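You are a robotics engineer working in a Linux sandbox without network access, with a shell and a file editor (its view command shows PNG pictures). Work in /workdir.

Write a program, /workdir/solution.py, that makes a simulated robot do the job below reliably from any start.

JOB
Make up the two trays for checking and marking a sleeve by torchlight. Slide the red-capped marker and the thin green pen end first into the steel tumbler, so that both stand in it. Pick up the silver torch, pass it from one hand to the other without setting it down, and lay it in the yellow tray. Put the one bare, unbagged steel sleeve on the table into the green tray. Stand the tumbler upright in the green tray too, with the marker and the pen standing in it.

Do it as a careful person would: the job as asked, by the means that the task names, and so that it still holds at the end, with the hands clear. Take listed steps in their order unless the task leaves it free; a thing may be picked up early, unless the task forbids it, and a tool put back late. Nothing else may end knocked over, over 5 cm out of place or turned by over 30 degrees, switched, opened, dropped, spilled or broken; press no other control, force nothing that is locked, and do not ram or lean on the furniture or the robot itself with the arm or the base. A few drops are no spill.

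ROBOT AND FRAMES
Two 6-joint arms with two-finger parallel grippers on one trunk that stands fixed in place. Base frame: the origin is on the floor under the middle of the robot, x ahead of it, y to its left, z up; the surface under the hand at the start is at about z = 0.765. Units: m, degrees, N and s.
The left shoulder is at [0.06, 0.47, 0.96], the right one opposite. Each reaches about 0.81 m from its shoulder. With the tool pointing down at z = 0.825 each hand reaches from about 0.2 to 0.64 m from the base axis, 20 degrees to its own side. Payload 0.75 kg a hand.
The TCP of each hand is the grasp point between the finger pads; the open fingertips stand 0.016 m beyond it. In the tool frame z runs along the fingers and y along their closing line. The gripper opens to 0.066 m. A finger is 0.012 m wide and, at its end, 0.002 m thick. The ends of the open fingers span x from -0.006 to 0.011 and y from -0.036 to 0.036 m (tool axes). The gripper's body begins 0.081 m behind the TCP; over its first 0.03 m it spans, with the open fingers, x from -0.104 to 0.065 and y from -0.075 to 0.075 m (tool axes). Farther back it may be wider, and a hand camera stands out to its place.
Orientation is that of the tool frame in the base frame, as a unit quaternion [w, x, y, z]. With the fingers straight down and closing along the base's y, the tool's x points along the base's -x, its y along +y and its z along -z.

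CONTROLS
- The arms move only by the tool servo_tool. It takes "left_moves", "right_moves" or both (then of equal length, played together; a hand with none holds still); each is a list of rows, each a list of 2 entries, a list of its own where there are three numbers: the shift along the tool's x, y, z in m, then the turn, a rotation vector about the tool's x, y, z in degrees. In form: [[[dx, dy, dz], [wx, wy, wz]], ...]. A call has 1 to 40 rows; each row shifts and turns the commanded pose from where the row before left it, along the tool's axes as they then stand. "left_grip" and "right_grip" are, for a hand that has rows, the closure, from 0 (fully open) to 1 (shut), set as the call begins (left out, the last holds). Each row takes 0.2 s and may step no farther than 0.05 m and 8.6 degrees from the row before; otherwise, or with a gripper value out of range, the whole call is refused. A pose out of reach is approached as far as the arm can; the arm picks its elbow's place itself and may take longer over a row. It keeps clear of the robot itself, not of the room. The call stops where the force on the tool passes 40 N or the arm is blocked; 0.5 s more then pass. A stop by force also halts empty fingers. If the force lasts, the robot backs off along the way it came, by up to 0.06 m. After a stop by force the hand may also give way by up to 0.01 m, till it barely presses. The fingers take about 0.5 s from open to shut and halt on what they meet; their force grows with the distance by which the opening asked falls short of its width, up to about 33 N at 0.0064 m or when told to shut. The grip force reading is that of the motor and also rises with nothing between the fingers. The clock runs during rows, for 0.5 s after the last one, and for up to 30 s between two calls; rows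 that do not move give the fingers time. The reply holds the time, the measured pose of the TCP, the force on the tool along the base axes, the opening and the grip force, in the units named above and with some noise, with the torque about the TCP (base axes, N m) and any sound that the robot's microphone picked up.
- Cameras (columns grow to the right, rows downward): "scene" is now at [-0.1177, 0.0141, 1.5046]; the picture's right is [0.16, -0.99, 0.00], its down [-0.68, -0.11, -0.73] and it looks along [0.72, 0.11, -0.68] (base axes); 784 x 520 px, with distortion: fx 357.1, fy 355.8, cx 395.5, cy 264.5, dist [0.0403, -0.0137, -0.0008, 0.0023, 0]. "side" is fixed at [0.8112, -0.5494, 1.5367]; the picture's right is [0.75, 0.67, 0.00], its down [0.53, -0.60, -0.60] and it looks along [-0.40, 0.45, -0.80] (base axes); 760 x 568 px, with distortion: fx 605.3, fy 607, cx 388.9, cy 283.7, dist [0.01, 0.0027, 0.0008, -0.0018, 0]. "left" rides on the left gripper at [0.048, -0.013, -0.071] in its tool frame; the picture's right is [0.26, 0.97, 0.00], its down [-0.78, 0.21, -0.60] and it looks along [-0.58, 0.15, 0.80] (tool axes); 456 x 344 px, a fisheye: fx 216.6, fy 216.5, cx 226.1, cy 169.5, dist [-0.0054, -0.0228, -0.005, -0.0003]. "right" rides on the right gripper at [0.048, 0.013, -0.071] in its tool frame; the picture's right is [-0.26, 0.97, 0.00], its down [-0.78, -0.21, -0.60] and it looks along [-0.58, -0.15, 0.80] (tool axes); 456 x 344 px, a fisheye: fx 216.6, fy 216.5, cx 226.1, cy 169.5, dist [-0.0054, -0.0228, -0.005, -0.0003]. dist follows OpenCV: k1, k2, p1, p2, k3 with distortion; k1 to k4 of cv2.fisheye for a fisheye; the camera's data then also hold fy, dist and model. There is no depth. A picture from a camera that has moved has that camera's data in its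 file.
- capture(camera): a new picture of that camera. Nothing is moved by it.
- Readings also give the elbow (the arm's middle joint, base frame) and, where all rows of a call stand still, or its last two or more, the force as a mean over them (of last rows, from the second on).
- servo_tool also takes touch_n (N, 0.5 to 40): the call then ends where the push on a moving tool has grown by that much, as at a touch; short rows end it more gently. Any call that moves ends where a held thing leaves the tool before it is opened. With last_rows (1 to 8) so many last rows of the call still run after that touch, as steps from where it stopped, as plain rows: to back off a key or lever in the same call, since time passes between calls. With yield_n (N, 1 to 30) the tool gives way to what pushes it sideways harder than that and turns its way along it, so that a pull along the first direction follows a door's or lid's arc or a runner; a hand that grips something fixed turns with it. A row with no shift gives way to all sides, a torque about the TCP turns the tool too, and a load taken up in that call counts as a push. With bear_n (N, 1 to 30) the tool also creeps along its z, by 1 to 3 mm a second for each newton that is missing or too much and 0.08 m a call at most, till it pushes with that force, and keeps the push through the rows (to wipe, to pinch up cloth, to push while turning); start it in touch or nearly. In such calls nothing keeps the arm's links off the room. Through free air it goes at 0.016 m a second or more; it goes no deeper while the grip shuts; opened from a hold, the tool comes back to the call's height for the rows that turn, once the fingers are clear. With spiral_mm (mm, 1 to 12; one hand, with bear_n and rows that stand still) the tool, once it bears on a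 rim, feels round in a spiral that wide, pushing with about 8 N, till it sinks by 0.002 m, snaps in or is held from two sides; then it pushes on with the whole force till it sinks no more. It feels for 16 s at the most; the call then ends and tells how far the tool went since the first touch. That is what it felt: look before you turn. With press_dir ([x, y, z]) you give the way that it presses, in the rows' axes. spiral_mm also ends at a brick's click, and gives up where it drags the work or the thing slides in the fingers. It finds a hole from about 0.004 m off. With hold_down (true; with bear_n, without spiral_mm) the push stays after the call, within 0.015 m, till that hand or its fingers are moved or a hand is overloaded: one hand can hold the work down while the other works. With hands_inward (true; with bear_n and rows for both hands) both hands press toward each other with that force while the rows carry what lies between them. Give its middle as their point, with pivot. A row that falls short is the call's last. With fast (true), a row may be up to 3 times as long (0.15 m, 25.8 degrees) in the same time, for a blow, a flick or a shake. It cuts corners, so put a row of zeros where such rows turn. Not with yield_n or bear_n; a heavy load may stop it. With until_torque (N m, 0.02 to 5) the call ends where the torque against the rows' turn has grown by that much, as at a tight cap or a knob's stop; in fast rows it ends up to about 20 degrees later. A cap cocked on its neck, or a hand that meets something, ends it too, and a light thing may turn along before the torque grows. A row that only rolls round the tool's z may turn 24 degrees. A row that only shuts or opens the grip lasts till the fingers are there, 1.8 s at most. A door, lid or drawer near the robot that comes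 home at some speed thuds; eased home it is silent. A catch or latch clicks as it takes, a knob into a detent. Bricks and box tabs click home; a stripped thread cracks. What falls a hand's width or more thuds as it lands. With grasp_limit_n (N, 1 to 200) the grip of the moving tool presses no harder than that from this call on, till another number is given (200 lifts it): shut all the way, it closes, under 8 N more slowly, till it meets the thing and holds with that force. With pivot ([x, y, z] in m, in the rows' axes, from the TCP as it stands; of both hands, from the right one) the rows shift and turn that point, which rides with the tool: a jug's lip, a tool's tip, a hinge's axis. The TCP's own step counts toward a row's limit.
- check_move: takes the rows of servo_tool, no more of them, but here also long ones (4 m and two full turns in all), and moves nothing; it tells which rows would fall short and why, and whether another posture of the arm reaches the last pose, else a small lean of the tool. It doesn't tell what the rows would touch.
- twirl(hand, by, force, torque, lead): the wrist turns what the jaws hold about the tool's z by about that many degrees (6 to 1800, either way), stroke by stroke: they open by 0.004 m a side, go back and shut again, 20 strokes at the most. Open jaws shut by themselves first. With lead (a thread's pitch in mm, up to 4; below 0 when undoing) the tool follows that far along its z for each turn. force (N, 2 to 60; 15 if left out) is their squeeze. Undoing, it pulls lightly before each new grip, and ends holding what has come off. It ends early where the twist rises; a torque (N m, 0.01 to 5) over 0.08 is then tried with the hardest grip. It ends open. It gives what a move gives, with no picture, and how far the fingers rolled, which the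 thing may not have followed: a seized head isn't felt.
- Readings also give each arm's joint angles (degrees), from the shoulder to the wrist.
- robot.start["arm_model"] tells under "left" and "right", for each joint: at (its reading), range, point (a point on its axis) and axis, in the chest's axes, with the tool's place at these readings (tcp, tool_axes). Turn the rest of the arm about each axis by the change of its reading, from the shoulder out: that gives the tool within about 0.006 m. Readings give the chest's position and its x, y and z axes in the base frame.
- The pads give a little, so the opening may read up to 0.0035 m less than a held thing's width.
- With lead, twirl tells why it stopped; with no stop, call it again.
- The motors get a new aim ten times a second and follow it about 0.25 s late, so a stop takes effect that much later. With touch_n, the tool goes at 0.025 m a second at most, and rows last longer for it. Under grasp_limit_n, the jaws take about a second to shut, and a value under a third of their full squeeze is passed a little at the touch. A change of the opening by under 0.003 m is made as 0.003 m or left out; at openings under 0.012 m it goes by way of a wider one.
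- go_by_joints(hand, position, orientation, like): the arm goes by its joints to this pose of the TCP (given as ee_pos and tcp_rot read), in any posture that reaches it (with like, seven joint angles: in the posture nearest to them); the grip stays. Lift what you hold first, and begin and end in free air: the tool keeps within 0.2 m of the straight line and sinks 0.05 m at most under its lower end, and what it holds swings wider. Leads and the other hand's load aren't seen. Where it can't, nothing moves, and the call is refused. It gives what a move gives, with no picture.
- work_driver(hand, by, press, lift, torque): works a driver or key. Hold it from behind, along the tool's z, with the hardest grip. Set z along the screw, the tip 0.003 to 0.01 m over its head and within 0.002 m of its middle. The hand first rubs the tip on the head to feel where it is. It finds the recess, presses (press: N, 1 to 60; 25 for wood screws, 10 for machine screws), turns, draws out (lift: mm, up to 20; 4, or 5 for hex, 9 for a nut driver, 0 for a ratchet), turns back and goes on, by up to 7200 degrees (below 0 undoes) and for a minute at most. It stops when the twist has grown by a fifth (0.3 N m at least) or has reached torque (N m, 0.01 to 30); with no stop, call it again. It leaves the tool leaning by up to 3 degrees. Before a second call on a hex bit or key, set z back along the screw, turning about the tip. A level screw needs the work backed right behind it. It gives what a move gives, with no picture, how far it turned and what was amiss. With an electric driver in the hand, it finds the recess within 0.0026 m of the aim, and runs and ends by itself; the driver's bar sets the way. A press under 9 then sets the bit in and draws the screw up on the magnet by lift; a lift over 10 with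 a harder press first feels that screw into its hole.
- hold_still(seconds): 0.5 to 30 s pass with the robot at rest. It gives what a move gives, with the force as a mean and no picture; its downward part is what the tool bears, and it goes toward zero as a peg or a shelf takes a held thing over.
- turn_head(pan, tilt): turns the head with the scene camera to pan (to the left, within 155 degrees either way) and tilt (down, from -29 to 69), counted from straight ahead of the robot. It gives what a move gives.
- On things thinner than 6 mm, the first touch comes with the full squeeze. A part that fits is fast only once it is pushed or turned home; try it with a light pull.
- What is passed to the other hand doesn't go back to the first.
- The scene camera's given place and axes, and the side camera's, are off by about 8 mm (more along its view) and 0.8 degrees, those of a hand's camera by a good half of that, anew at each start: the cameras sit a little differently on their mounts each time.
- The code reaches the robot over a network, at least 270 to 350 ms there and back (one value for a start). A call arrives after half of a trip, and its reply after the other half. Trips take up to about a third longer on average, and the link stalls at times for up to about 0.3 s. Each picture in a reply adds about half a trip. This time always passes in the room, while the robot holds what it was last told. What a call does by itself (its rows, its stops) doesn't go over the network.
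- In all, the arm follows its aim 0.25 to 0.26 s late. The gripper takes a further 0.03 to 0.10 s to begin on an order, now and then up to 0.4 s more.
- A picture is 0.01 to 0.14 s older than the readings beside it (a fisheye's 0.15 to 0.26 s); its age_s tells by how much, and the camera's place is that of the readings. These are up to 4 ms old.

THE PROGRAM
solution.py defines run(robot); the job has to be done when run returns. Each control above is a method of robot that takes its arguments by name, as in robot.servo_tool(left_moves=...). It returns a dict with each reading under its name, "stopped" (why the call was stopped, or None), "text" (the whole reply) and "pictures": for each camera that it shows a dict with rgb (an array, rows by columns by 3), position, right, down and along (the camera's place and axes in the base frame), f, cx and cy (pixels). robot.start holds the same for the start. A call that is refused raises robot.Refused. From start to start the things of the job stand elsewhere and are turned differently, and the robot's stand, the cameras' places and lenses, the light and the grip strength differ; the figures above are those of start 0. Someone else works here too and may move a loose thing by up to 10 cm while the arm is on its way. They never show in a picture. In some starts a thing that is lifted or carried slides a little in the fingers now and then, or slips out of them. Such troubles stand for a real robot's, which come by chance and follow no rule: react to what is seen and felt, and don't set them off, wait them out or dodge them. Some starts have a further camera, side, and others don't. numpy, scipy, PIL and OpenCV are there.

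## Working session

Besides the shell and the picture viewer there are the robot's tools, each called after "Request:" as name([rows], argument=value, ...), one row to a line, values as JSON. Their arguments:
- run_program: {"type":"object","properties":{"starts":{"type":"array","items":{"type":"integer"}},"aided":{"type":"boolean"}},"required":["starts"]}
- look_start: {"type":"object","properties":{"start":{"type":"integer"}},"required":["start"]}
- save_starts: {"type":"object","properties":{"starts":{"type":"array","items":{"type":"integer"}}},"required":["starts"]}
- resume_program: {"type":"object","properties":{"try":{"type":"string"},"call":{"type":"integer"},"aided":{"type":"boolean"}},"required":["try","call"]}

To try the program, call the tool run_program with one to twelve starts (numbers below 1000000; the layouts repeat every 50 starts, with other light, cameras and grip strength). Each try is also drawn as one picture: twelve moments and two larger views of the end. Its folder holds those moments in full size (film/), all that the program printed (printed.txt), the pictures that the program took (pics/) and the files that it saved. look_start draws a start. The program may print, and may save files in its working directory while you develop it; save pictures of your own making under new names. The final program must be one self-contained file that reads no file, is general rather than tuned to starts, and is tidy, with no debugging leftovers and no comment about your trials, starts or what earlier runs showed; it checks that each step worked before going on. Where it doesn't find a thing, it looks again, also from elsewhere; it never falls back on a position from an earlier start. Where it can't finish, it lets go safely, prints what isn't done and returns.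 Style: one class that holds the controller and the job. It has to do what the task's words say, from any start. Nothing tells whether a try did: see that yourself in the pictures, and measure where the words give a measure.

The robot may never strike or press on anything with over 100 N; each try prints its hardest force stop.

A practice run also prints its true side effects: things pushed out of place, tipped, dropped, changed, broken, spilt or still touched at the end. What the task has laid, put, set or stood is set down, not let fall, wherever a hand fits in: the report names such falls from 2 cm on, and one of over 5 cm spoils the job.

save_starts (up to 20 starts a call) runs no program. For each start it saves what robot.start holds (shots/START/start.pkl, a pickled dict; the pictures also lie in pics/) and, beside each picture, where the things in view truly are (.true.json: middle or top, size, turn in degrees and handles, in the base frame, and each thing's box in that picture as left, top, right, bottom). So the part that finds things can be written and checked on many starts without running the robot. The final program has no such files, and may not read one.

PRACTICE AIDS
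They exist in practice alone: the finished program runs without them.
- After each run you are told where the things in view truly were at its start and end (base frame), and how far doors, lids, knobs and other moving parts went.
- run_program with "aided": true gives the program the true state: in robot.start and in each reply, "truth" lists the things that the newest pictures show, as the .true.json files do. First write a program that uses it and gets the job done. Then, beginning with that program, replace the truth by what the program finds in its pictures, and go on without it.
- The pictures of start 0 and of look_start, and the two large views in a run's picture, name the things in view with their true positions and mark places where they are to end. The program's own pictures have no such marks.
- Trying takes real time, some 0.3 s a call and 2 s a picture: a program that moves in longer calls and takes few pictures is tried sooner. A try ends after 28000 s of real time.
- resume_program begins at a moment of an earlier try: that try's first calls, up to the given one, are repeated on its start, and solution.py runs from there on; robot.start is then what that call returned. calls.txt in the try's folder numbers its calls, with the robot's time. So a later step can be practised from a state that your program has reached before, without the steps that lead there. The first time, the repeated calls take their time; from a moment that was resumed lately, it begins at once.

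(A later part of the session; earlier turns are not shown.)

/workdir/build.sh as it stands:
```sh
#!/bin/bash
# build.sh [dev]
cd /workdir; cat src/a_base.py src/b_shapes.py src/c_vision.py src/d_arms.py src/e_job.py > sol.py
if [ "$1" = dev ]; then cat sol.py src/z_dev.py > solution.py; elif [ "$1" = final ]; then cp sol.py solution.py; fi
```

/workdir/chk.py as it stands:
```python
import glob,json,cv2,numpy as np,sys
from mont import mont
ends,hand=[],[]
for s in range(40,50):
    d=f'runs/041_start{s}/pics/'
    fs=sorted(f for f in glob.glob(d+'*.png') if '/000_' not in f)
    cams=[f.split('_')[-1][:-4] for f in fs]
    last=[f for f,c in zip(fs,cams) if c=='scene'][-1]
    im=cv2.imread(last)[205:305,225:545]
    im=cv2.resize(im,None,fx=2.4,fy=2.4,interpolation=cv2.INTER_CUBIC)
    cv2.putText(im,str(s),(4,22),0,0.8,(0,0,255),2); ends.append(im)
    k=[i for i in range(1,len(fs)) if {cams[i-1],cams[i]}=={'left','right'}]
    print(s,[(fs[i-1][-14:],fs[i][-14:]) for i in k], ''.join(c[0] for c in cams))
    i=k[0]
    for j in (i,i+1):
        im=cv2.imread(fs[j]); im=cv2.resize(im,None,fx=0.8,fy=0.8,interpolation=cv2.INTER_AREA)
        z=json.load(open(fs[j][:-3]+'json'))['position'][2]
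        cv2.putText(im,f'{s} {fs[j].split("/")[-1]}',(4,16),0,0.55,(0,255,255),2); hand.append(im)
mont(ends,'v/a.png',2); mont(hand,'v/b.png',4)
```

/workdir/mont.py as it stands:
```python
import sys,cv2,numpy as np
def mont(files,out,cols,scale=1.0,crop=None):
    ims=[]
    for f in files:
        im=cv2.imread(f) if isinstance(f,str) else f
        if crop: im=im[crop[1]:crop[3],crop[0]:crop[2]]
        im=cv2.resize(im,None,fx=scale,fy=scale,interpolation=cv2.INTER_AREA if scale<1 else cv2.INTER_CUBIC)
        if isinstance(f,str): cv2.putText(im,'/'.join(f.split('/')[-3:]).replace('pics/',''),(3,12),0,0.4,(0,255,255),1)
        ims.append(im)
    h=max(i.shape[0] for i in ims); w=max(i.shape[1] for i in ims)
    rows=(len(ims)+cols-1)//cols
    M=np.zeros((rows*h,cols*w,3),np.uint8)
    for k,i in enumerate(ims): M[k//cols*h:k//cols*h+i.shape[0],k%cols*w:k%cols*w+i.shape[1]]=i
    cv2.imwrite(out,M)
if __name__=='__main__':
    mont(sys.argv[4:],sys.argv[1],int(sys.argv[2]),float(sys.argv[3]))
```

View /workdir/v/a.png

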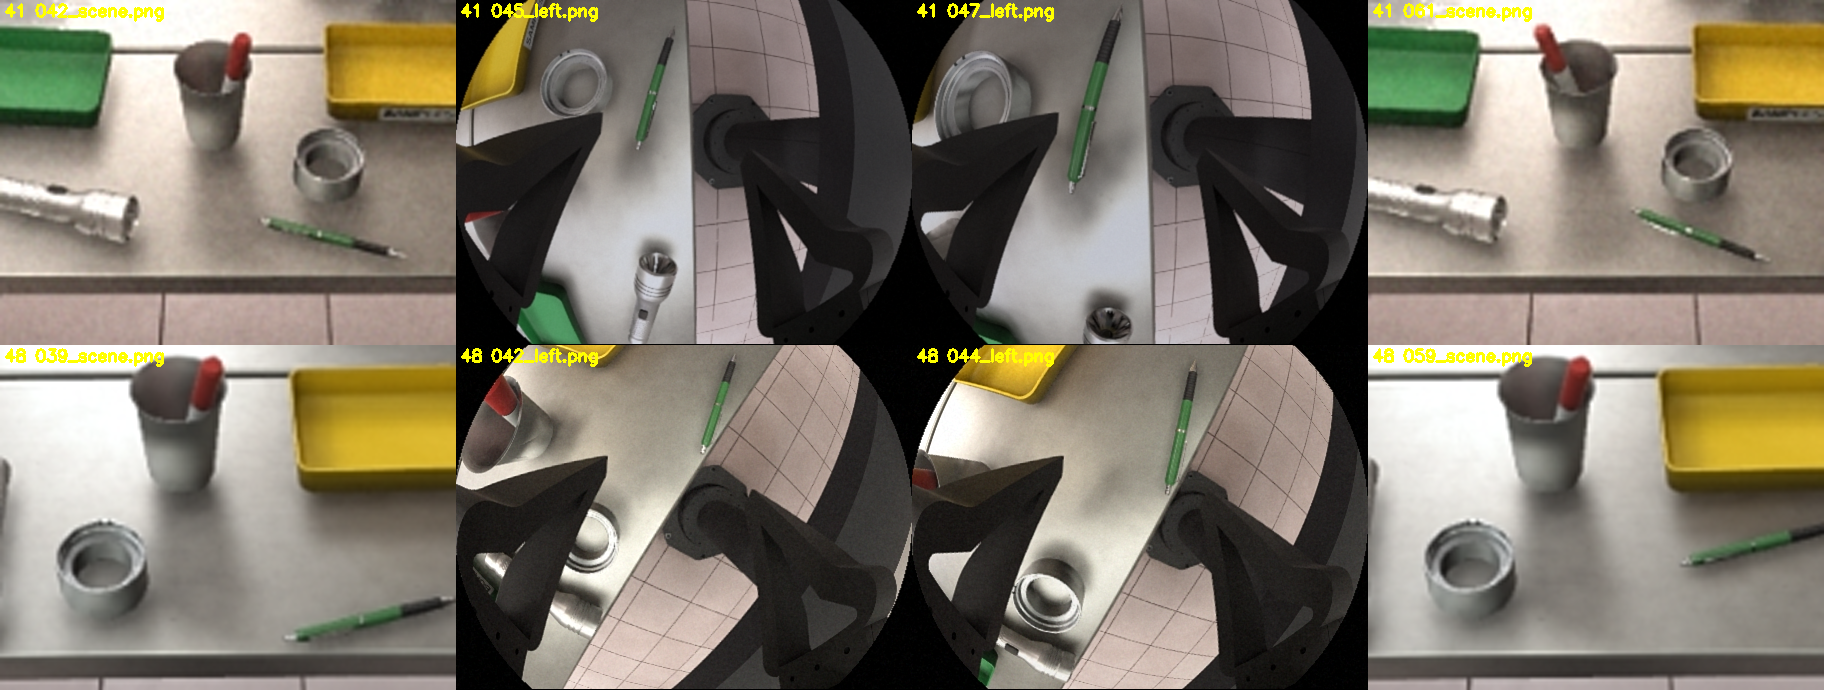

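Request:
run_program(starts=[90,91,92,93,94,95,96,97,98,99,140,141], aided=false)

```text
start 90: the program ran to its end; ended at 546 s after 215 calls; force stops 0; side effects: none; picture: runs/042_start90/film.png
truly, at the start (base frame, m): marker pen middle [0.417, -0.123, 0.774], turned 24.0 degrees; tumbler top [0.573, -0.029, 0.769], turned 5.0 degrees; pen middle [0.319, -0.21, 0.77], turned -81.0 degrees; torch middle [0.362, 0.122, 0.787], turned 32.0 degrees; yellow sample tray top [0.57, -0.2, 0.767], turned 90.0 degrees; bare steel sleeve middle [0.45, -0.001, 0.782], turned -141.0 degrees; green bore-ok tray top [0.56, 0.22, 0.767], turned 90.0 degrees; steel tumbler middle [0.573, -0.029, 0.814], turned 5.0 degrees; green bore-ok tray middle [0.56, 0.22, 0.782], turned 90.0 degrees; yellow sample tray middle [0.57, -0.2, 0.782], turned 90.0 degrees
truly, at the end (base frame, m): marker pen middle [0.575, 0.262, 0.838], turned -169.0 degrees; tumbler top [0.564, 0.264, 0.773], turned -2.0 degrees; pen middle [0.552, 0.269, 0.836], turned 17.0 degrees; torch middle [0.575, -0.209, 0.786], turned 85.0 degrees; yellow sample tray top [0.569, -0.208, 0.767], turned 90.0 degrees; bare steel sleeve middle [0.567, 0.18, 0.786], turned -119.0 degrees; green bore-ok tray top [0.56, 0.22, 0.767], turned 90.0 degrees; steel tumbler middle [0.564, 0.264, 0.818], turned -2.0 degrees; green water bottle middle [0.5, -0.72, 0.891], turned 90.0 degrees
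Setback: the right hand met something before the tumbler.
Setback: the right hand closed to 0.017 m on the tumbler.
Done: both trays are made up.

start 91: the program ran to its end; ended at 478 s after 188 calls; force stops 1, the hardest at 40 N; side effects: none; picture: runs/042_start91/film.png
truly, at the start (base frame, m): marker pen middle [0.446, -0.205, 0.774], turned -170.0 degrees; tumbler top [0.527, 0.014, 0.769], turned 124.0 degrees; pen middle [0.388, -0.097, 0.77], turned -107.0 degrees; torch middle [0.422, 0.169, 0.787], turned -107.0 degrees; yellow sample tray top [0.594, -0.197, 0.767], turned -92.0 degrees; bare steel sleeve middle [0.468, -0.098, 0.782], turned 7.0 degrees; green bore-ok tray top [0.591, 0.224, 0.767], turned 86.0 degrees; steel tumbler middle [0.527, 0.014, 0.814], turned 124.0 degrees; green bore-ok tray middle [0.591, 0.224, 0.782], turned 86.0 degrees
truly, at the end (base frame, m): marker pen middle [0.599, 0.28, 0.84], turned 90.0 degrees; tumbler top [0.599, 0.264, 0.773], turned 130.0 degrees; pen middle [0.61, 0.254, 0.837], turned 1.0 degrees; torch middle [0.599, -0.206, 0.787], turned 92.0 degrees; yellow sample tray top [0.595, -0.203, 0.767], turned -92.0 degrees; bare steel sleeve middle [0.59, 0.18, 0.786], turned 48.0 degrees; green bore-ok tray top [0.591, 0.224, 0.767], turned 86.0 degrees; steel tumbler middle [0.599, 0.264, 0.818], turned 130.0 degrees; lid middle [0.55, -0.72, 1.013], turned 90.0 degrees; green water bottle middle [0.55, -0.72, 0.891], turned 90.0 degrees
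Setback: the right hand was stopped in row 8 (right hand): the force on the tool passed its limit at 40 N (the readings are from after the stop); the commanded pose is now the measured one.
Done: both trays are made up.

start 92: the program ran to its end; ended at 502 s after 196 calls; force stops 0; side effects: none; picture: runs/042_start92/film.png
truly, at the start (base frame, m): marker pen middle [0.484, -0.212, 0.774], turned 87.0 degrees; tumbler top [0.518, -0.08, 0.769], turned 87.0 degrees; pen middle [0.331, -0.2, 0.77], turned -65.0 degrees; torch middle [0.377, 0.149, 0.787], turned -76.0 degrees; yellow sample tray top [0.57, -0.25, 0.767], turned 90.0 degrees; bare steel sleeve middle [0.365, -0.079, 0.782], turned 178.0 degrees; green bore-ok tray top [0.521, 0.074, 0.767], turned -85.0 degrees; steel tumbler middle [0.518, -0.08, 0.814], turned 87.0 degrees; green bore-ok tray middle [0.521, 0.074, 0.782], turned -85.0 degrees; yellow sample tray middle [0.57, -0.25, 0.782], turned 90.0 degrees; bagged steel sleeve middle [0.714, -0.239, 0.783], turned -172.0 degrees
truly, at the end (base frame, m): marker pen middle [0.531, 0.133, 0.84], turned -87.0 degrees; tumbler top [0.524, 0.118, 0.773], turned 178.0 degrees; pen middle [0.536, 0.117, 0.836], turned -157.0 degrees; torch middle [0.588, -0.256, 0.787], turned 94.0 degrees; yellow sample tray top [0.578, -0.256, 0.767], turned 91.0 degrees; bare steel sleeve middle [0.528, 0.033, 0.786], turned -138.0 degrees; green bore-ok tray top [0.521, 0.074, 0.767], turned -85.0 degrees; steel tumbler middle [0.524, 0.118, 0.818], turned 178.0 degrees; green water bottle middle [0.5, -0.77, 0.891], turned 90.0 degrees
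Setback: the right hand was stopped in row 8 (right hand): the held thing left the tool; the commanded pose is now the measured one.
Setback: the right hand was stopped in row 7 (right hand): the held thing left the tool; the commanded pose is now the measured one.
Done: both trays are made up.

start 93: the program ran to its end; ended at 422 s after 168 calls; force stops 0; side effects: none; picture: runs/042_start93/film.png
truly, at the start (base frame, m): marker pen middle [0.46, -0.092, 0.774], turned -94.0 degrees; tumbler top [0.539, 0.09, 0.769], turned -118.0 degrees; pen middle [0.349, -0.132, 0.77], turned 113.0 degrees; torch middle [0.387, 0.189, 0.787], turned 142.0 degrees; yellow sample tray top [0.57, -0.15, 0.767], turned 90.0 degrees; bare steel sleeve middle [0.379, 0.068, 0.782], turned 98.0 degrees; green bore-ok tray top [0.56, 0.27, 0.767], turned 90.0 degrees; steel tumbler middle [0.539, 0.09, 0.814], turned -118.0 degrees; green bore-ok tray middle [0.56, 0.27, 0.782], turned 90.0 degrees; yellow sample tray middle [0.57, -0.15, 0.782], turned 90.0 degrees
truly, at the end (base frame, m): marker pen middle [0.547, 0.218, 0.841], turned 178.0 degrees; tumbler top [0.561, 0.228, 0.773], turned -129.0 degrees; pen middle [0.566, 0.241, 0.836], turned 102.0 degrees; torch middle [0.586, -0.159, 0.787], turned 93.0 degrees; yellow sample tray top [0.566, -0.159, 0.767], turned 89.0 degrees; bare steel sleeve middle [0.56, 0.313, 0.786], turned 127.0 degrees; green bore-ok tray top [0.56, 0.27, 0.767], turned 90.0 degrees; steel tumbler middle [0.561, 0.228, 0.818], turned -129.0 degrees; lid middle [0.5, -0.67, 1.013], turned 90.0 degrees; green water bottle middle [0.5, -0.67, 0.891], turned 90.0 degrees
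Done: both trays are made up.

start 94: the program ran to its end; ended at 410 s after 159 calls; force stops 0; side effects: none; picture: runs/042_start94/film.png
truly, at the start (base frame, m): marker pen middle [0.444, -0.121, 0.774], turned 60.0 degrees; tumbler top [0.579, 0.041, 0.769], turned 164.0 degrees; pen middle [0.412, -0.266, 0.77], turned 158.0 degrees; torch middle [0.394, 0.166, 0.787], turned -47.0 degrees; yellow sample tray top [0.57, -0.2, 0.767], turned 90.0 degrees; bare steel sleeve middle [0.345, 0.001, 0.782], turned -71.0 degrees; green bore-ok tray top [0.551, 0.202, 0.767], turned 92.0 degrees; steel tumbler middle [0.579, 0.041, 0.814], turned 164.0 degrees; green bore-ok tray middle [0.551, 0.202, 0.782], turned 92.0 degrees; yellow sample tray middle [0.57, -0.2, 0.782], turned 90.0 degrees; bagged steel sleeve middle [0.715, 0.26, 0.785], turned 130.0 degrees; milky bag middle [0.716, 0.278, 0.767]; milky bag middle [0.719, 0.268, 0.766]
truly, at the end (base frame, m): marker pen middle [0.554, 0.225, 0.84], turned 96.0 degrees; tumbler top [0.552, 0.244, 0.773], turned -103.0 degrees; pen middle [0.564, 0.239, 0.835], turned 121.0 degrees; torch middle [0.569, -0.21, 0.785], turned 90.0 degrees; yellow sample tray top [0.57, -0.21, 0.767], turned 90.0 degrees; bare steel sleeve middle [0.554, 0.162, 0.786], turned -8.0 degrees; green bore-ok tray top [0.551, 0.202, 0.767], turned 92.0 degrees; steel tumbler middle [0.552, 0.244, 0.818], turned -103.0 degrees; green water bottle middle [0.5, -0.72, 0.891], turned 90.0 degrees
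Done: both trays are made up.

start 95: the program ran to its end; ended at 445 s after 172 calls; force stops 0; side effects: none; picture: runs/042_start95/film.png
truly, at the start (base frame, m): marker pen middle [0.409, -0.112, 0.774], turned 89.0 degrees; tumbler top [0.636, 0.14, 0.769], turned -178.0 degrees; pen middle [0.374, -0.134, 0.77], turned 93.0 degrees; torch middle [0.375, 0.322, 0.787], turned -108.0 degrees; yellow sample tray top [0.57, -0.067, 0.767], turned -74.0 degrees; bare steel sleeve middle [0.383, 0.099, 0.782], turned -57.0 degrees; green bore-ok tray top [0.56, 0.32, 0.767], turned 90.0 degrees; steel tumbler middle [0.636, 0.14, 0.814], turned -178.0 degrees; green bore-ok tray middle [0.56, 0.32, 0.782], turned 90.0 degrees; yellow sample tray middle [0.57, -0.067, 0.782], turned -74.0 degrees; bagged steel sleeve middle [0.713, -0.089, 0.783], turned -172.0 degrees; bagged steel sleeve middle [0.715, 0.36, 0.785], turned 130.0 degrees; bagged steel sleeve middle [0.713, -0.165, 0.783], turned 112.0 degrees
truly, at the end (base frame, m): marker pen middle [0.565, 0.275, 0.837], turned 9.0 degrees; tumbler top [0.555, 0.273, 0.773], turned 141.0 degrees; pen middle [0.542, 0.259, 0.838], turned 175.0 degrees; torch middle [0.586, -0.073, 0.786], turned 100.0 degrees; yellow sample tray top [0.568, -0.075, 0.767], turned -75.0 degrees; bare steel sleeve middle [0.563, 0.363, 0.786], turned -27.0 degrees; green bore-ok tray top [0.56, 0.32, 0.767], turned 90.0 degrees; steel tumbler middle [0.555, 0.273, 0.818], turned 141.0 degrees; lid middle [0.5, -0.62, 1.013], turned 90.0 degrees; green water bottle middle [0.5, -0.62, 0.891], turned 90.0 degrees; green bore-ok tray middle [0.56, 0.32, 0.782], turned 90.0 degrees
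Setback: the left hand closed to 0.016 m on the tumbler.
Done: both trays are made up.

start 96: the program ran to its end; ended at 405 s after 171 calls; force stops 0; side effects: none; picture: runs/042_start96/film.png
truly, at the start (base frame, m): marker pen middle [0.4, -0.026, 0.774], turned -82.0 degrees; tumbler top [0.652, 0.116, 0.769], turned -100.0 degrees; pen middle [0.357, -0.179, 0.77], turned 26.0 degrees; torch middle [0.354, 0.201, 0.787], turned 132.0 degrees; yellow sample tray top [0.562, -0.069, 0.767], turned -112.0 degrees; bare steel sleeve middle [0.512, 0.094, 0.782], turned -99.0 degrees; green bore-ok tray top [0.56, 0.32, 0.767], turned 90.0 degrees; steel tumbler middle [0.652, 0.116, 0.814], turned -100.0 degrees; green bore-ok tray middle [0.56, 0.32, 0.782], turned 90.0 degrees; yellow sample tray middle [0.562, -0.069, 0.782], turned -112.0 degrees; bagged steel sleeve middle [0.715, 0.36, 0.785], turned 130.0 degrees
truly, at the end (base frame, m): marker pen middle [0.551, 0.265, 0.84], turned 92.0 degrees; tumbler top [0.561, 0.278, 0.773], turned -144.0 degrees; pen middle [0.558, 0.287, 0.836], turned -60.0 degrees; torch middle [0.562, -0.078, 0.787], turned 71.0 degrees; yellow sample tray top [0.559, -0.077, 0.767], turned -112.0 degrees; bare steel sleeve middle [0.562, 0.36, 0.786], turned -78.0 degrees; green bore-ok tray top [0.56, 0.32, 0.767], turned 90.0 degrees; steel tumbler middle [0.561, 0.278, 0.818], turned -144.0 degrees; lid middle [0.5, -0.62, 1.013], turned 90.0 degrees; green water bottle middle [0.5, -0.62, 0.891], turned 90.0 degrees; green bore-ok tray middle [0.56, 0.32, 0.782], turned 90.0 degrees
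Done: both trays are made up.

start 97: the program ran to its end; ended at 432 s after 158 calls; force stops 0; side effects: none; picture: runs/042_start97/film.png
truly, at the start (base frame, m): marker pen middle [0.46, -0.174, 0.774], turned -96.0 degrees; tumbler top [0.543, -0.022, 0.769], turned 100.0 degrees; pen middle [0.416, -0.249, 0.77], turned -91.0 degrees; torch middle [0.361, 0.109, 0.787], turned 65.0 degrees; yellow sample tray top [0.57, -0.25, 0.767], turned 90.0 degrees; bare steel sleeve middle [0.359, -0.093, 0.782], turned -81.0 degrees; green bore-ok tray top [0.521, 0.137, 0.767], turned -89.0 degrees; steel tumbler middle [0.543, -0.022, 0.814], turned 100.0 degrees; green bore-ok tray middle [0.521, 0.137, 0.782], turned -89.0 degrees; yellow sample tray middle [0.57, -0.25, 0.782], turned 90.0 degrees; bagged steel sleeve middle [0.714, -0.239, 0.783], turned -172.0 degrees
truly, at the end (base frame, m): marker pen middle [0.537, 0.162, 0.84], turned -11.0 degrees; tumbler top [0.524, 0.175, 0.773], turned 75.0 degrees; pen middle [0.517, 0.168, 0.836], turned 55.0 degrees; torch middle [0.577, -0.259, 0.787], turned 92.0 degrees; yellow sample tray top [0.566, -0.257, 0.767], turned 89.0 degrees; bare steel sleeve middle [0.526, 0.096, 0.786], turned -14.0 degrees; green bore-ok tray top [0.521, 0.137, 0.767], turned -89.0 degrees; steel tumbler middle [0.524, 0.175, 0.818], turned 75.0 degrees; lid middle [0.5, -0.77, 1.013], turned 90.0 degrees; green water bottle middle [0.5, -0.77, 0.891], turned 90.0 degrees
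Setback: the left hand does not see the tumbler and the green tray as it expects.
Done: both trays are made up.

start 98: the program ran to its end; ended at 487 s after 203 calls; force stops 0; side effects: none; picture: runs/042_start98/film.png
truly, at the start (base frame, m): marker pen middle [0.457, -0.205, 0.774], turned 97.0 degrees; tumbler top [0.535, 0.026, 0.769], turned -144.0 degrees; pen middle [0.378, -0.121, 0.77], turned -75.0 degrees; torch middle [0.445, 0.18, 0.787], turned 179.0 degrees; yellow sample tray top [0.562, -0.162, 0.767], turned 91.0 degrees; bare steel sleeve middle [0.418, 0.084, 0.782], turned 79.0 degrees; green bore-ok tray top [0.56, 0.289, 0.767], turned -9.0 degrees; steel tumbler middle [0.535, 0.026, 0.814], turned -144.0 degrees; green bore-ok tray middle [0.56, 0.289, 0.782], turned -9.0 degrees; yellow sample tray middle [0.562, -0.162, 0.782], turned 91.0 degrees; bagged steel sleeve middle [0.765, 0.31, 0.785], turned 130.0 degrees; milky bag middle [0.766, 0.329, 0.767]; milky bag middle [0.769, 0.318, 0.766]; light blue rag middle [0.724, 0.563, 0.774], its own corners [[0.775, 0.539, 0.768], [0.795, 0.654, 0.768], [0.642, 0.642, 0.768], [0.632, 0.483, 0.769]], 79% lying open
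truly, at the end (base frame, m): marker pen middle [0.519, 0.275, 0.84], turned -124.0 degrees; tumbler top [0.52, 0.292, 0.773], turned -159.0 degrees; pen middle [0.531, 0.292, 0.835], turned 152.0 degrees; torch middle [0.571, -0.167, 0.787], turned 95.0 degrees; yellow sample tray top [0.562, -0.166, 0.767], turned 91.0 degrees; bare steel sleeve middle [0.604, 0.284, 0.786], turned 174.0 degrees; green bore-ok tray top [0.56, 0.289, 0.767], turned -9.0 degrees; steel tumbler middle [0.52, 0.292, 0.818], turned -159.0 degrees; lid middle [0.55, -0.67, 1.013], turned 90.0 degrees; green water bottle middle [0.55, -0.67, 0.891], turned 90.0 degrees; green bore-ok tray middle [0.56, 0.289, 0.782], turned -9.0 degrees
Done: both trays are made up.

start 99: the program ran to its end; ended at 483 s after 200 calls; force stops 0; side effects: none; picture: runs/042_start99/film.png
truly, at the start (base frame, m): marker pen middle [0.428, -0.225, 0.774], turned 72.0 degrees; tumbler top [0.557, 0.063, 0.769], turned 0.0 degrees; pen middle [0.334, -0.144, 0.77], turned 93.0 degrees; torch middle [0.378, 0.119, 0.787], turned 174.0 degrees; yellow sample tray top [0.561, -0.225, 0.767], turned -83.0 degrees; bare steel sleeve middle [0.46, 0.002, 0.782], turned 104.0 degrees; green bore-ok tray top [0.554, 0.239, 0.767], turned -94.0 degrees; steel tumbler middle [0.557, 0.063, 0.814], turned 0.0 degrees; green bore-ok tray middle [0.554, 0.239, 0.782], turned -94.0 degrees; yellow sample tray middle [0.561, -0.225, 0.782], turned -83.0 degrees; bagged steel sleeve middle [0.715, 0.26, 0.785], turned 130.0 degrees
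truly, at the end (base frame, m): marker pen middle [0.574, 0.267, 0.84], turned 160.0 degrees; tumbler top [0.562, 0.278, 0.773], turned 28.0 degrees; pen middle [0.568, 0.287, 0.835], turned -120.0 degrees; torch middle [0.573, -0.232, 0.787], turned 100.0 degrees; yellow sample tray top [0.572, -0.229, 0.767], turned -84.0 degrees; bare steel sleeve middle [0.553, 0.197, 0.786], turned 134.0 degrees; green bore-ok tray top [0.554, 0.239, 0.767], turned -94.0 degrees; steel tumbler middle [0.562, 0.278, 0.818], turned 28.0 degrees; green water bottle middle [0.5, -0.72, 0.891], turned 90.0 degrees
Done: both trays are made up.

start 140: the program ran to its end; ended at 447 s after 174 calls; force stops 0; side effects: none; picture: runs/042_start140/film.png
truly, at the start (base frame, m): marker pen middle [0.417, -0.123, 0.774], turned 24.0 degrees; tumbler top [0.573, -0.029, 0.769], turned 5.0 degrees; pen middle [0.319, -0.21, 0.77], turned -81.0 degrees; torch middle [0.362, 0.122, 0.787], turned 32.0 degrees; yellow sample tray top [0.57, -0.2, 0.767], turned 90.0 degrees; bare steel sleeve middle [0.45, -0.001, 0.782], turned -141.0 degrees; green bore-ok tray top [0.56, 0.22, 0.767], turned 90.0 degrees; steel tumbler middle [0.573, -0.029, 0.814], turned 5.0 degrees; yellow sample tray middle [0.57, -0.2, 0.782], turned 90.0 degrees; green bore-ok tray middle [0.56, 0.22, 0.782], turned 90.0 degrees
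truly, at the end (base frame, m): marker pen middle [0.572, 0.271, 0.839], turned -111.0 degrees; tumbler top [0.563, 0.262, 0.773], turned 28.0 degrees; pen middle [0.56, 0.246, 0.836], turned 128.0 degrees; torch middle [0.576, -0.21, 0.786], turned 87.0 degrees; yellow sample tray top [0.57, -0.208, 0.767], turned 90.0 degrees; bare steel sleeve middle [0.567, 0.178, 0.786], turned -118.0 degrees; green bore-ok tray top [0.56, 0.22, 0.767], turned 90.0 degrees; steel tumbler middle [0.563, 0.262, 0.818], turned 28.0 degrees; green water bottle middle [0.5, -0.72, 0.891], turned 90.0 degrees
Done: both trays are made up.

start 141: the program ran to its end; ended at 494 s after 191 calls; force stops 1, the hardest at 40 N; side effects: none; picture: runs/042_start141/film.png
truly, at the start (base frame, m): marker pen middle [0.446, -0.205, 0.774], turned -170.0 degrees; tumbler top [0.527, 0.014, 0.769], turned 124.0 degrees; pen middle [0.388, -0.097, 0.77], turned -107.0 degrees; torch middle [0.422, 0.169, 0.787], turned -107.0 degrees; yellow sample tray top [0.594, -0.197, 0.767], turned -92.0 degrees; bare steel sleeve middle [0.468, -0.098, 0.782], turned 7.0 degrees; green bore-ok tray top [0.591, 0.224, 0.767], turned 86.0 degrees; steel tumbler middle [0.527, 0.014, 0.814], turned 124.0 degrees; yellow sample tray middle [0.594, -0.197, 0.782], turned -92.0 degrees; green bore-ok tray middle [0.591, 0.224, 0.782], turned 86.0 degrees
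truly, at the end (base frame, m): marker pen middle [0.607, 0.246, 0.841], turned -66.0 degrees; tumbler top [0.599, 0.263, 0.773], turned 164.0 degrees; pen middle [0.581, 0.247, 0.843], turned -135.0 degrees; torch middle [0.607, -0.206, 0.787], turned 91.0 degrees; yellow sample tray top [0.596, -0.202, 0.767], turned -92.0 degrees; bare steel sleeve middle [0.592, 0.182, 0.786], turned 106.0 degrees; green bore-ok tray top [0.591, 0.224, 0.767], turned 86.0 degrees; steel tumbler middle [0.599, 0.263, 0.818], turned 164.0 degrees; lid middle [0.55, -0.72, 1.013], turned 90.0 degrees; green water bottle middle [0.55, -0.72, 0.891], turned 90.0 degrees
Setback: the right hand was stopped in row 8 (right hand): the force on the tool passed its limit at 40 N (the readings are from after the stop); the commanded pose is now the measured one.
Done: both trays are made up.
```

```bash
cd /workdir && for s in 91 141 92; do echo == $s; grep -n -i "stop\|left the" runs/042_start$s/calls.txt | head; ls runs/042_start$s/pics/*.png | sed 's/.*\///; s/_\(.\).*/\1/' | tr '\n' ' '; echo; done
sed -i 's/for s in range(40,50)/for s in [*range(90,100),140,141]/; s/041_start/042_start/; s/fx=2.4,fy=2.4/fx=1.9,fy=1.9/; s/mont(ends,.v\/a.png.,2)/mont(ends,"v\/a.png",3)/; s/fx=0.8,fy=0.8/fx=0.6,fy=0.6/; s/b.png.,4/b.png'"'"',6/' chk.py && python3 chk.py
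```

```text
== 91
000l 000r 000s 000s 006s 007s 011r 013r 023r 025r 028r 031r 042s 043s 046r 048r 060s 062r 065r 073r 076r 078r 081r 091s 093l 096s 098l 100l 107l 109l 113l 115r 127r 129r 132r 142s 143s 145r 147r 155r 158r 168s 170l 172l 176l 180l 182l 184l 193s 194s 196l 198l 204l 207l 209l 211l 215l 221s 222s 
== 141
000l 000r 000s 000s 005s 006s 010r 012r 022r 024r 027r 030r 041s 042s 045r 047r 059s 061r 064r 072r 075r 078r 080r 090s 092l 095s 097l 100l 107l 110l 114l 116r 128r 130r 132r 143s 144s 146r 148r 153r 156r 166s 168l 170l 176l 180l 182l 184l 193s 194s 196l 198l 204l 207l 209l 211l 215l 221s 222s 224l 
== 92
000l 000r 000s 000s 006s 007s 010r 012r 021r 029s 032r 034r 043r 046r 054s 057r 059r 068r 070r 074r 076r 087s 088s 090r 093r 098r 101r 103r 106r 115s 116s 118l 120l 128l 130l 134l 136r 149r 151r 154r 164s 165s 167l 169l 173l 177l 179l 181l 190s 191s 194l 196l 204l 207l 209l 212l 214l 216l 218l 220l 225l 230s 231s 
90 [('s/095_left.png', '/099_right.png')] ssrrrrrrssrrrrrrsrslllllrrrrssllllllssrrrrsrrrrsrrrrslllllllssl
91 [('s/113_left.png', '/115_right.png')] ssrrrrrrssrrsrrrrrrslslllllrrrrssrrrrsllllllsslllllllss
92 [('s/134_left.png', '/136_right.png')] ssrrrsrrrrsrrrrrrssrrrrrrsslllllrrrrssllllllsslllllllllllss
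93 [('s/115_left.png', '/117_right.png')] ssrrrrrrrssrrrrsllllllsslllllrrrrssllllllsslllllllss
94 [('s/096_left.png', '/100_right.png')] ssrrrrrrssrrrrrrsllslllllrrrrssllllllsslllllllssl
95 [('s/092_left.png', '/096_right.png')] ssllllllssllllllslslllllrrrrsslllllllssllsllllllllssl
96 [('s/117_left.png', '/119_right.png')] ssllllllssrrrrsllllllsslllllrrrrssllllllsslllllllss
97 [('s/089_left.png', '/092_right.png')] ssrrrrrrrssrrrrrrsslllllrrrrssllllllssllllllslllssll
98 [('s/091_left.png', '/094_right.png'), ('s/120_left.png', '/123_right.png'), ('s/145_left.png', '/148_right.png')] ssrrrrrrssrrrrrrsllssslllrrrsllssslllrrrslllllrrrrssllllllsslllllllssll
99 [('s/091_left.png', '/094_right.png'), ('s/119_left.png', '/123_right.png'), ('s/144_left.png', '/147_right.png')] ssrrrrrrssrrrrrrsllssslllrrrsllssslllrrrslllllrrrrssllllllsslllllllss
140 [('s/093_left.png', '/097_right.png')] ssrrrrrrssrrrrrrsrslllllrrrrssllllllssrrrrslllllllss
141 [('s/114_left.png', '/116_right.png')] ssrrrrrrssrrsrrrrrrslslllllrrrrssrrrrsllllllsslllllllssl
```

View /workdir/v/a.png

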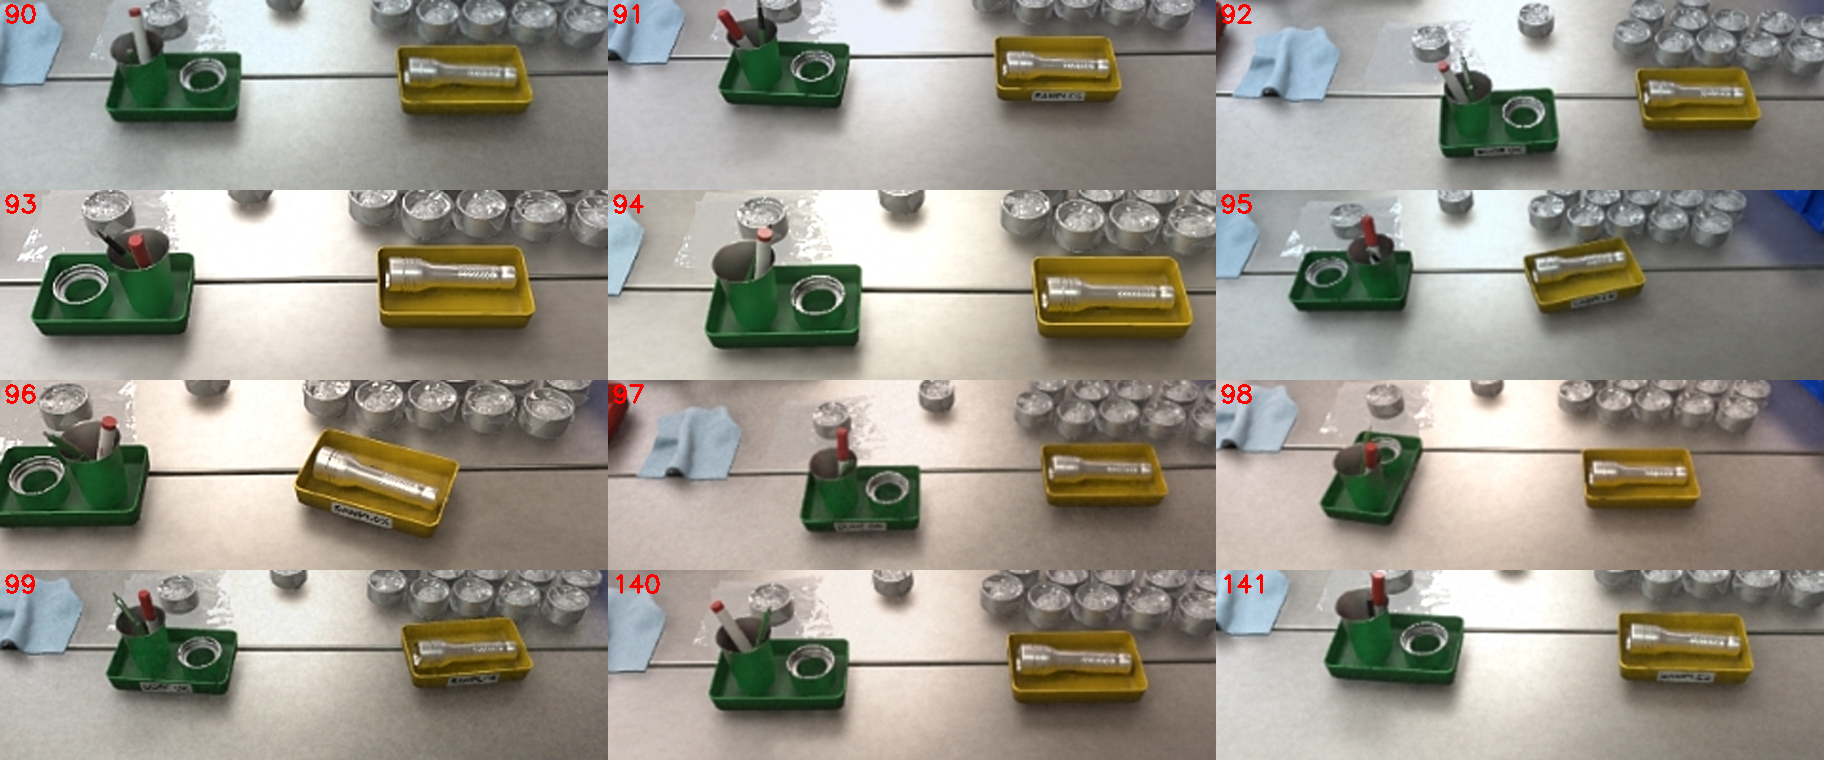

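```bash
cd /workdir && python3 - <<'E'
import glob,cv2,json
from mont import mont
ims=[]
for s,names in ((91,['043_scene','046_right','048_right','060_scene']),(141,['042_scene','045_right','047_right','059_scene']),(92,['021_right','029_scene','046_right','054_scene'])):
    for n in names:
        f=f'runs/042_start{s}/pics/{n}.png'
        im=cv2.imread(f)
        if 'scene' in f: im=cv2.resize(im[200:372,320:548],None,fx=2,fy=2,interpolation=cv2.INTER_CUBIC)
        cv2.putText(im,f'{s} {n}',(4,16),0,0.55,(0,255,255),2); ims.append(im)
mont(ims,'v/c.png',4)
E
sed -n 34,50p runs/042_start91/calls.txt | tr '\n' ';'; ls runs/042_start91/film runs/042_start141/film
```

```text
34 117.1 s capture;35 119.6 s servo_tool;36 119.9 s capture;37 121.7 s servo_tool;38 123.4 s servo_tool;39 125.2 s servo_tool;40 127.8 s servo_tool;41 128.9 s servo_tool;42 131.3 s servo_tool;43 137.0 s servo_tool;44 138.3 s servo_tool;45 138.7 s capture;46 145.7 s servo_tool;47 146.1 s capture;48 148.1 s servo_tool;49 148.4 s capture;50 150.3 s servo_tool;runs/042_start141/film:
00_0s.png
01_51s.png
02_93s.png
03_109s.png
04_140s.png
05_164s.png
06_214s.png
07_271s.png
08_322s.png
09_370s.png
10_480s.png
11_494s.png

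runs/042_start91/film:
00_0s.png
01_40s.png
02_86s.png
03_107s.png
04_131s.png
05_154s.png
06_212s.png
07_260s.png
08_317s.png
09_366s.png
10_468s.png
11_478s.png
```

View /workdir/v/c.png

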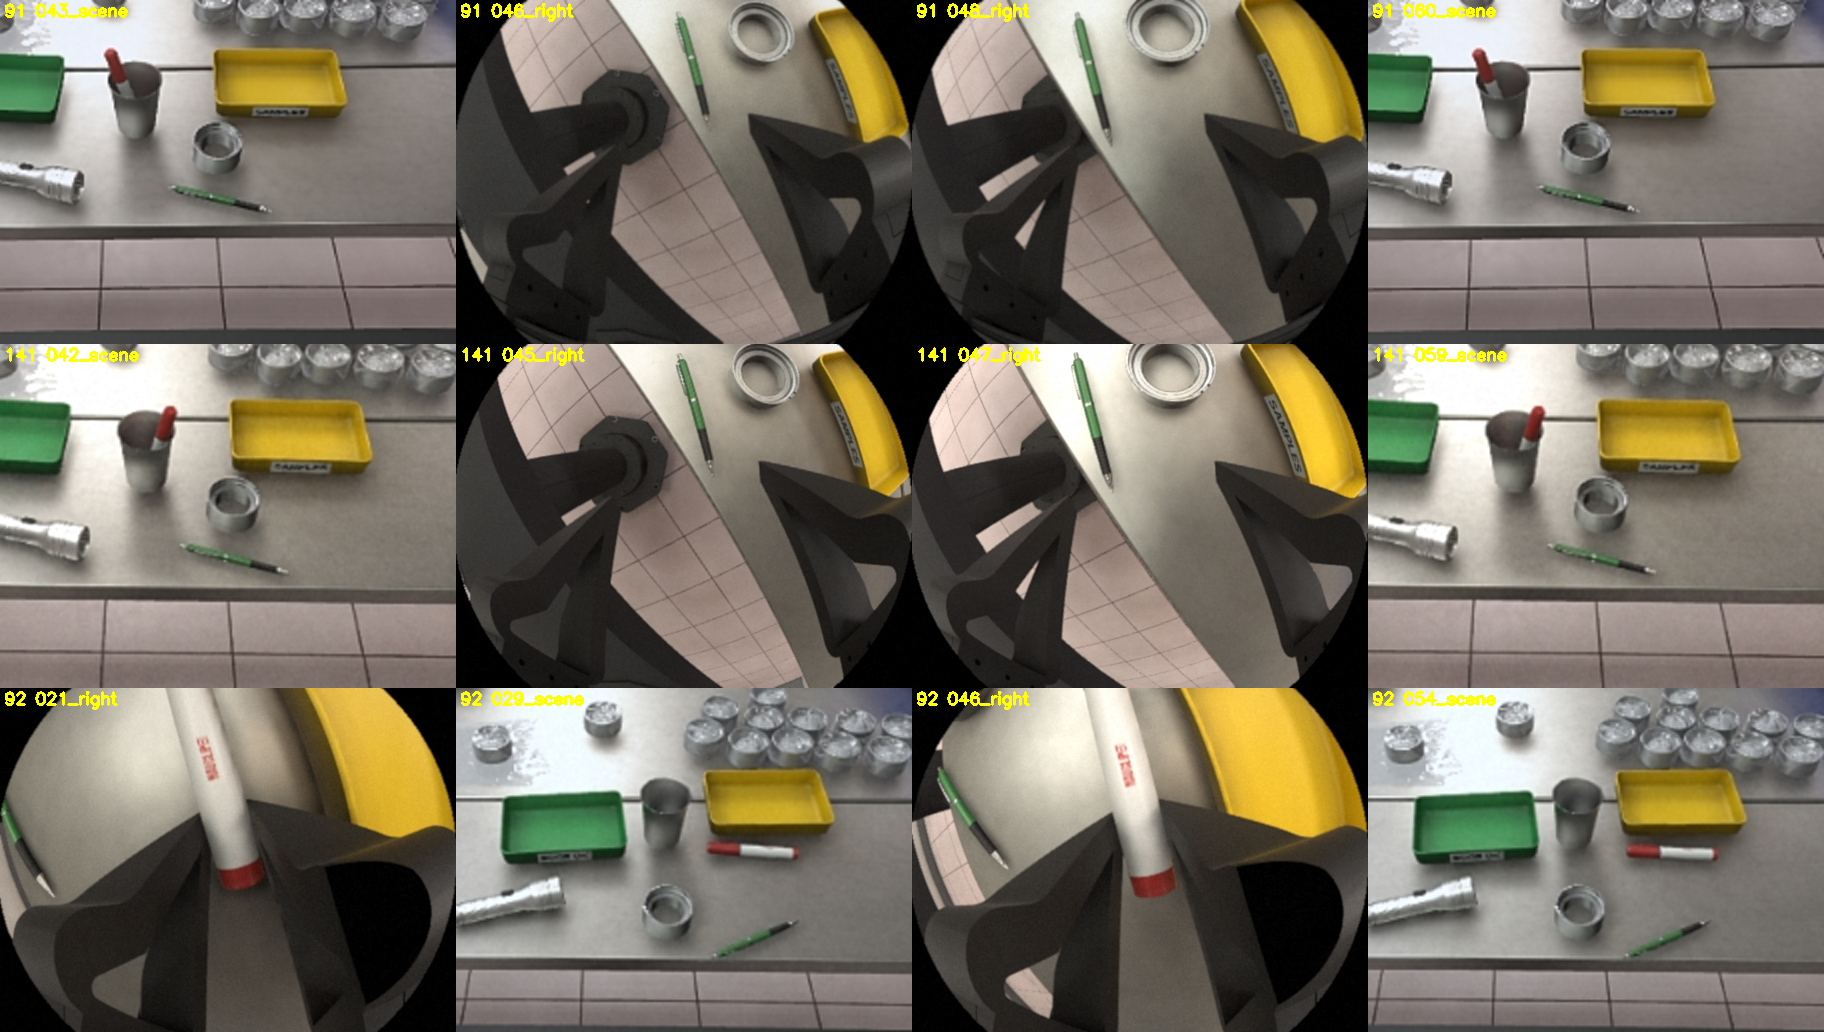

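View /workdir/runs/042_start91/film/04_131s.png

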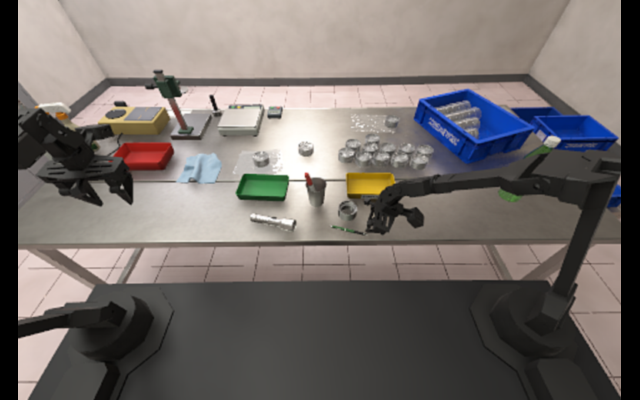

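```bash
cd /workdir && ./build.sh dev
```

```text
(no output)
```

Request:
run_program(starts=[91,41], aided=true)

```text
start 91: the program ran to its end; ended at 502 s after 198 calls; force stops 1, the hardest at 40 N; side effects: none; picture: runs/043_start91/film.png
truly, at the start (base frame, m): marker pen middle [0.446, -0.205, 0.774], turned -170.0 degrees; tumbler top [0.527, 0.014, 0.769], turned 124.0 degrees; pen middle [0.388, -0.097, 0.77], turned -107.0 degrees; torch middle [0.422, 0.169, 0.787], turned -107.0 degrees; yellow sample tray top [0.594, -0.197, 0.767], turned -92.0 degrees; bare steel sleeve middle [0.468, -0.098, 0.782], turned 7.0 degrees; green bore-ok tray top [0.591, 0.224, 0.767], turned 86.0 degrees; steel tumbler middle [0.527, 0.014, 0.814], turned 124.0 degrees; green bore-ok tray middle [0.591, 0.224, 0.782], turned 86.0 degrees
truly, at the end (base frame, m): marker pen middle [0.595, 0.281, 0.839], turned 95.0 degrees; tumbler top [0.601, 0.266, 0.773], turned 161.0 degrees; pen middle [0.592, 0.258, 0.837], turned -166.0 degrees; torch middle [0.596, -0.206, 0.787], turned 91.0 degrees; yellow sample tray top [0.588, -0.205, 0.767], turned -92.0 degrees; bare steel sleeve middle [0.596, 0.179, 0.786], turned 104.0 degrees; green bore-ok tray top [0.591, 0.224, 0.767], turned 86.0 degrees; steel tumbler middle [0.601, 0.266, 0.818], turned 161.0 degrees; green water bottle middle [0.55, -0.72, 0.891], turned 90.0 degrees
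Setback: the right hand was stopped in row 8 (right hand): the force on the tool passed its limit at 40 N (the readings are from after the stop); the commanded pose is now the measured one.
Done: both trays are made up.

start 41: the program ran to its end; ended at 665 s after 279 calls; force stops 3, the hardest at 40 N; side effects: bottle tipped; bottle was pushed out of place; picture: runs/043_start41/film.png
truly, at the start (base frame, m): marker pen middle [0.446, -0.205, 0.774], turned -170.0 degrees; tumbler top [0.527, 0.014, 0.769], turned 124.0 degrees; pen middle [0.388, -0.097, 0.77], turned -107.0 degrees; torch middle [0.422, 0.169, 0.787], turned -107.0 degrees; yellow sample tray top [0.594, -0.197, 0.767], turned -92.0 degrees; bare steel sleeve middle [0.468, -0.098, 0.782], turned 7.0 degrees; green bore-ok tray top [0.591, 0.224, 0.767], turned 86.0 degrees; steel tumbler middle [0.527, 0.014, 0.814], turned 124.0 degrees; yellow sample tray middle [0.594, -0.197, 0.782], turned -92.0 degrees; green bore-ok tray middle [0.591, 0.224, 0.782], turned 86.0 degrees
truly, at the end (base frame, m): marker pen middle [0.601, 0.249, 0.84], turned 159.0 degrees; tumbler top [0.602, 0.263, 0.773], turned 168.0 degrees; pen middle [0.592, 0.257, 0.836], turned -143.0 degrees; torch middle [0.599, -0.206, 0.787], turned 91.0 degrees; yellow sample tray top [0.594, -0.203, 0.767], turned -91.0 degrees; bare steel sleeve middle [0.592, 0.179, 0.786], turned 99.0 degrees; green bore-ok tray top [0.591, 0.224, 0.767], turned 86.0 degrees; steel tumbler middle [0.602, 0.263, 0.818], turned 168.0 degrees
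Setback: the right hand was stopped in row 8 (right hand): the force on the tool passed its limit at 40 N (the readings are from after the stop); the commanded pose is now the measured one.
Setback: the right hand was stopped in row 7 (right hand): the force on the tool passed its limit at 40 N (the readings are from after the stop); the commanded pose is now the measured one.
Setback: the right hand was stopped in row 8 (right hand): the force on the tool passed its limit at 40 N (the readings are from after the stop); the commanded pose is now the measured one.
Setback: the right hand was stopped in row 16 (right hand): the held thing left the tool; the commanded pose is now the measured one.
Setback: the right hand closed to 0.000 m on the pen.
Setback: the pen is not where it was.
Done: both trays are made up.
```

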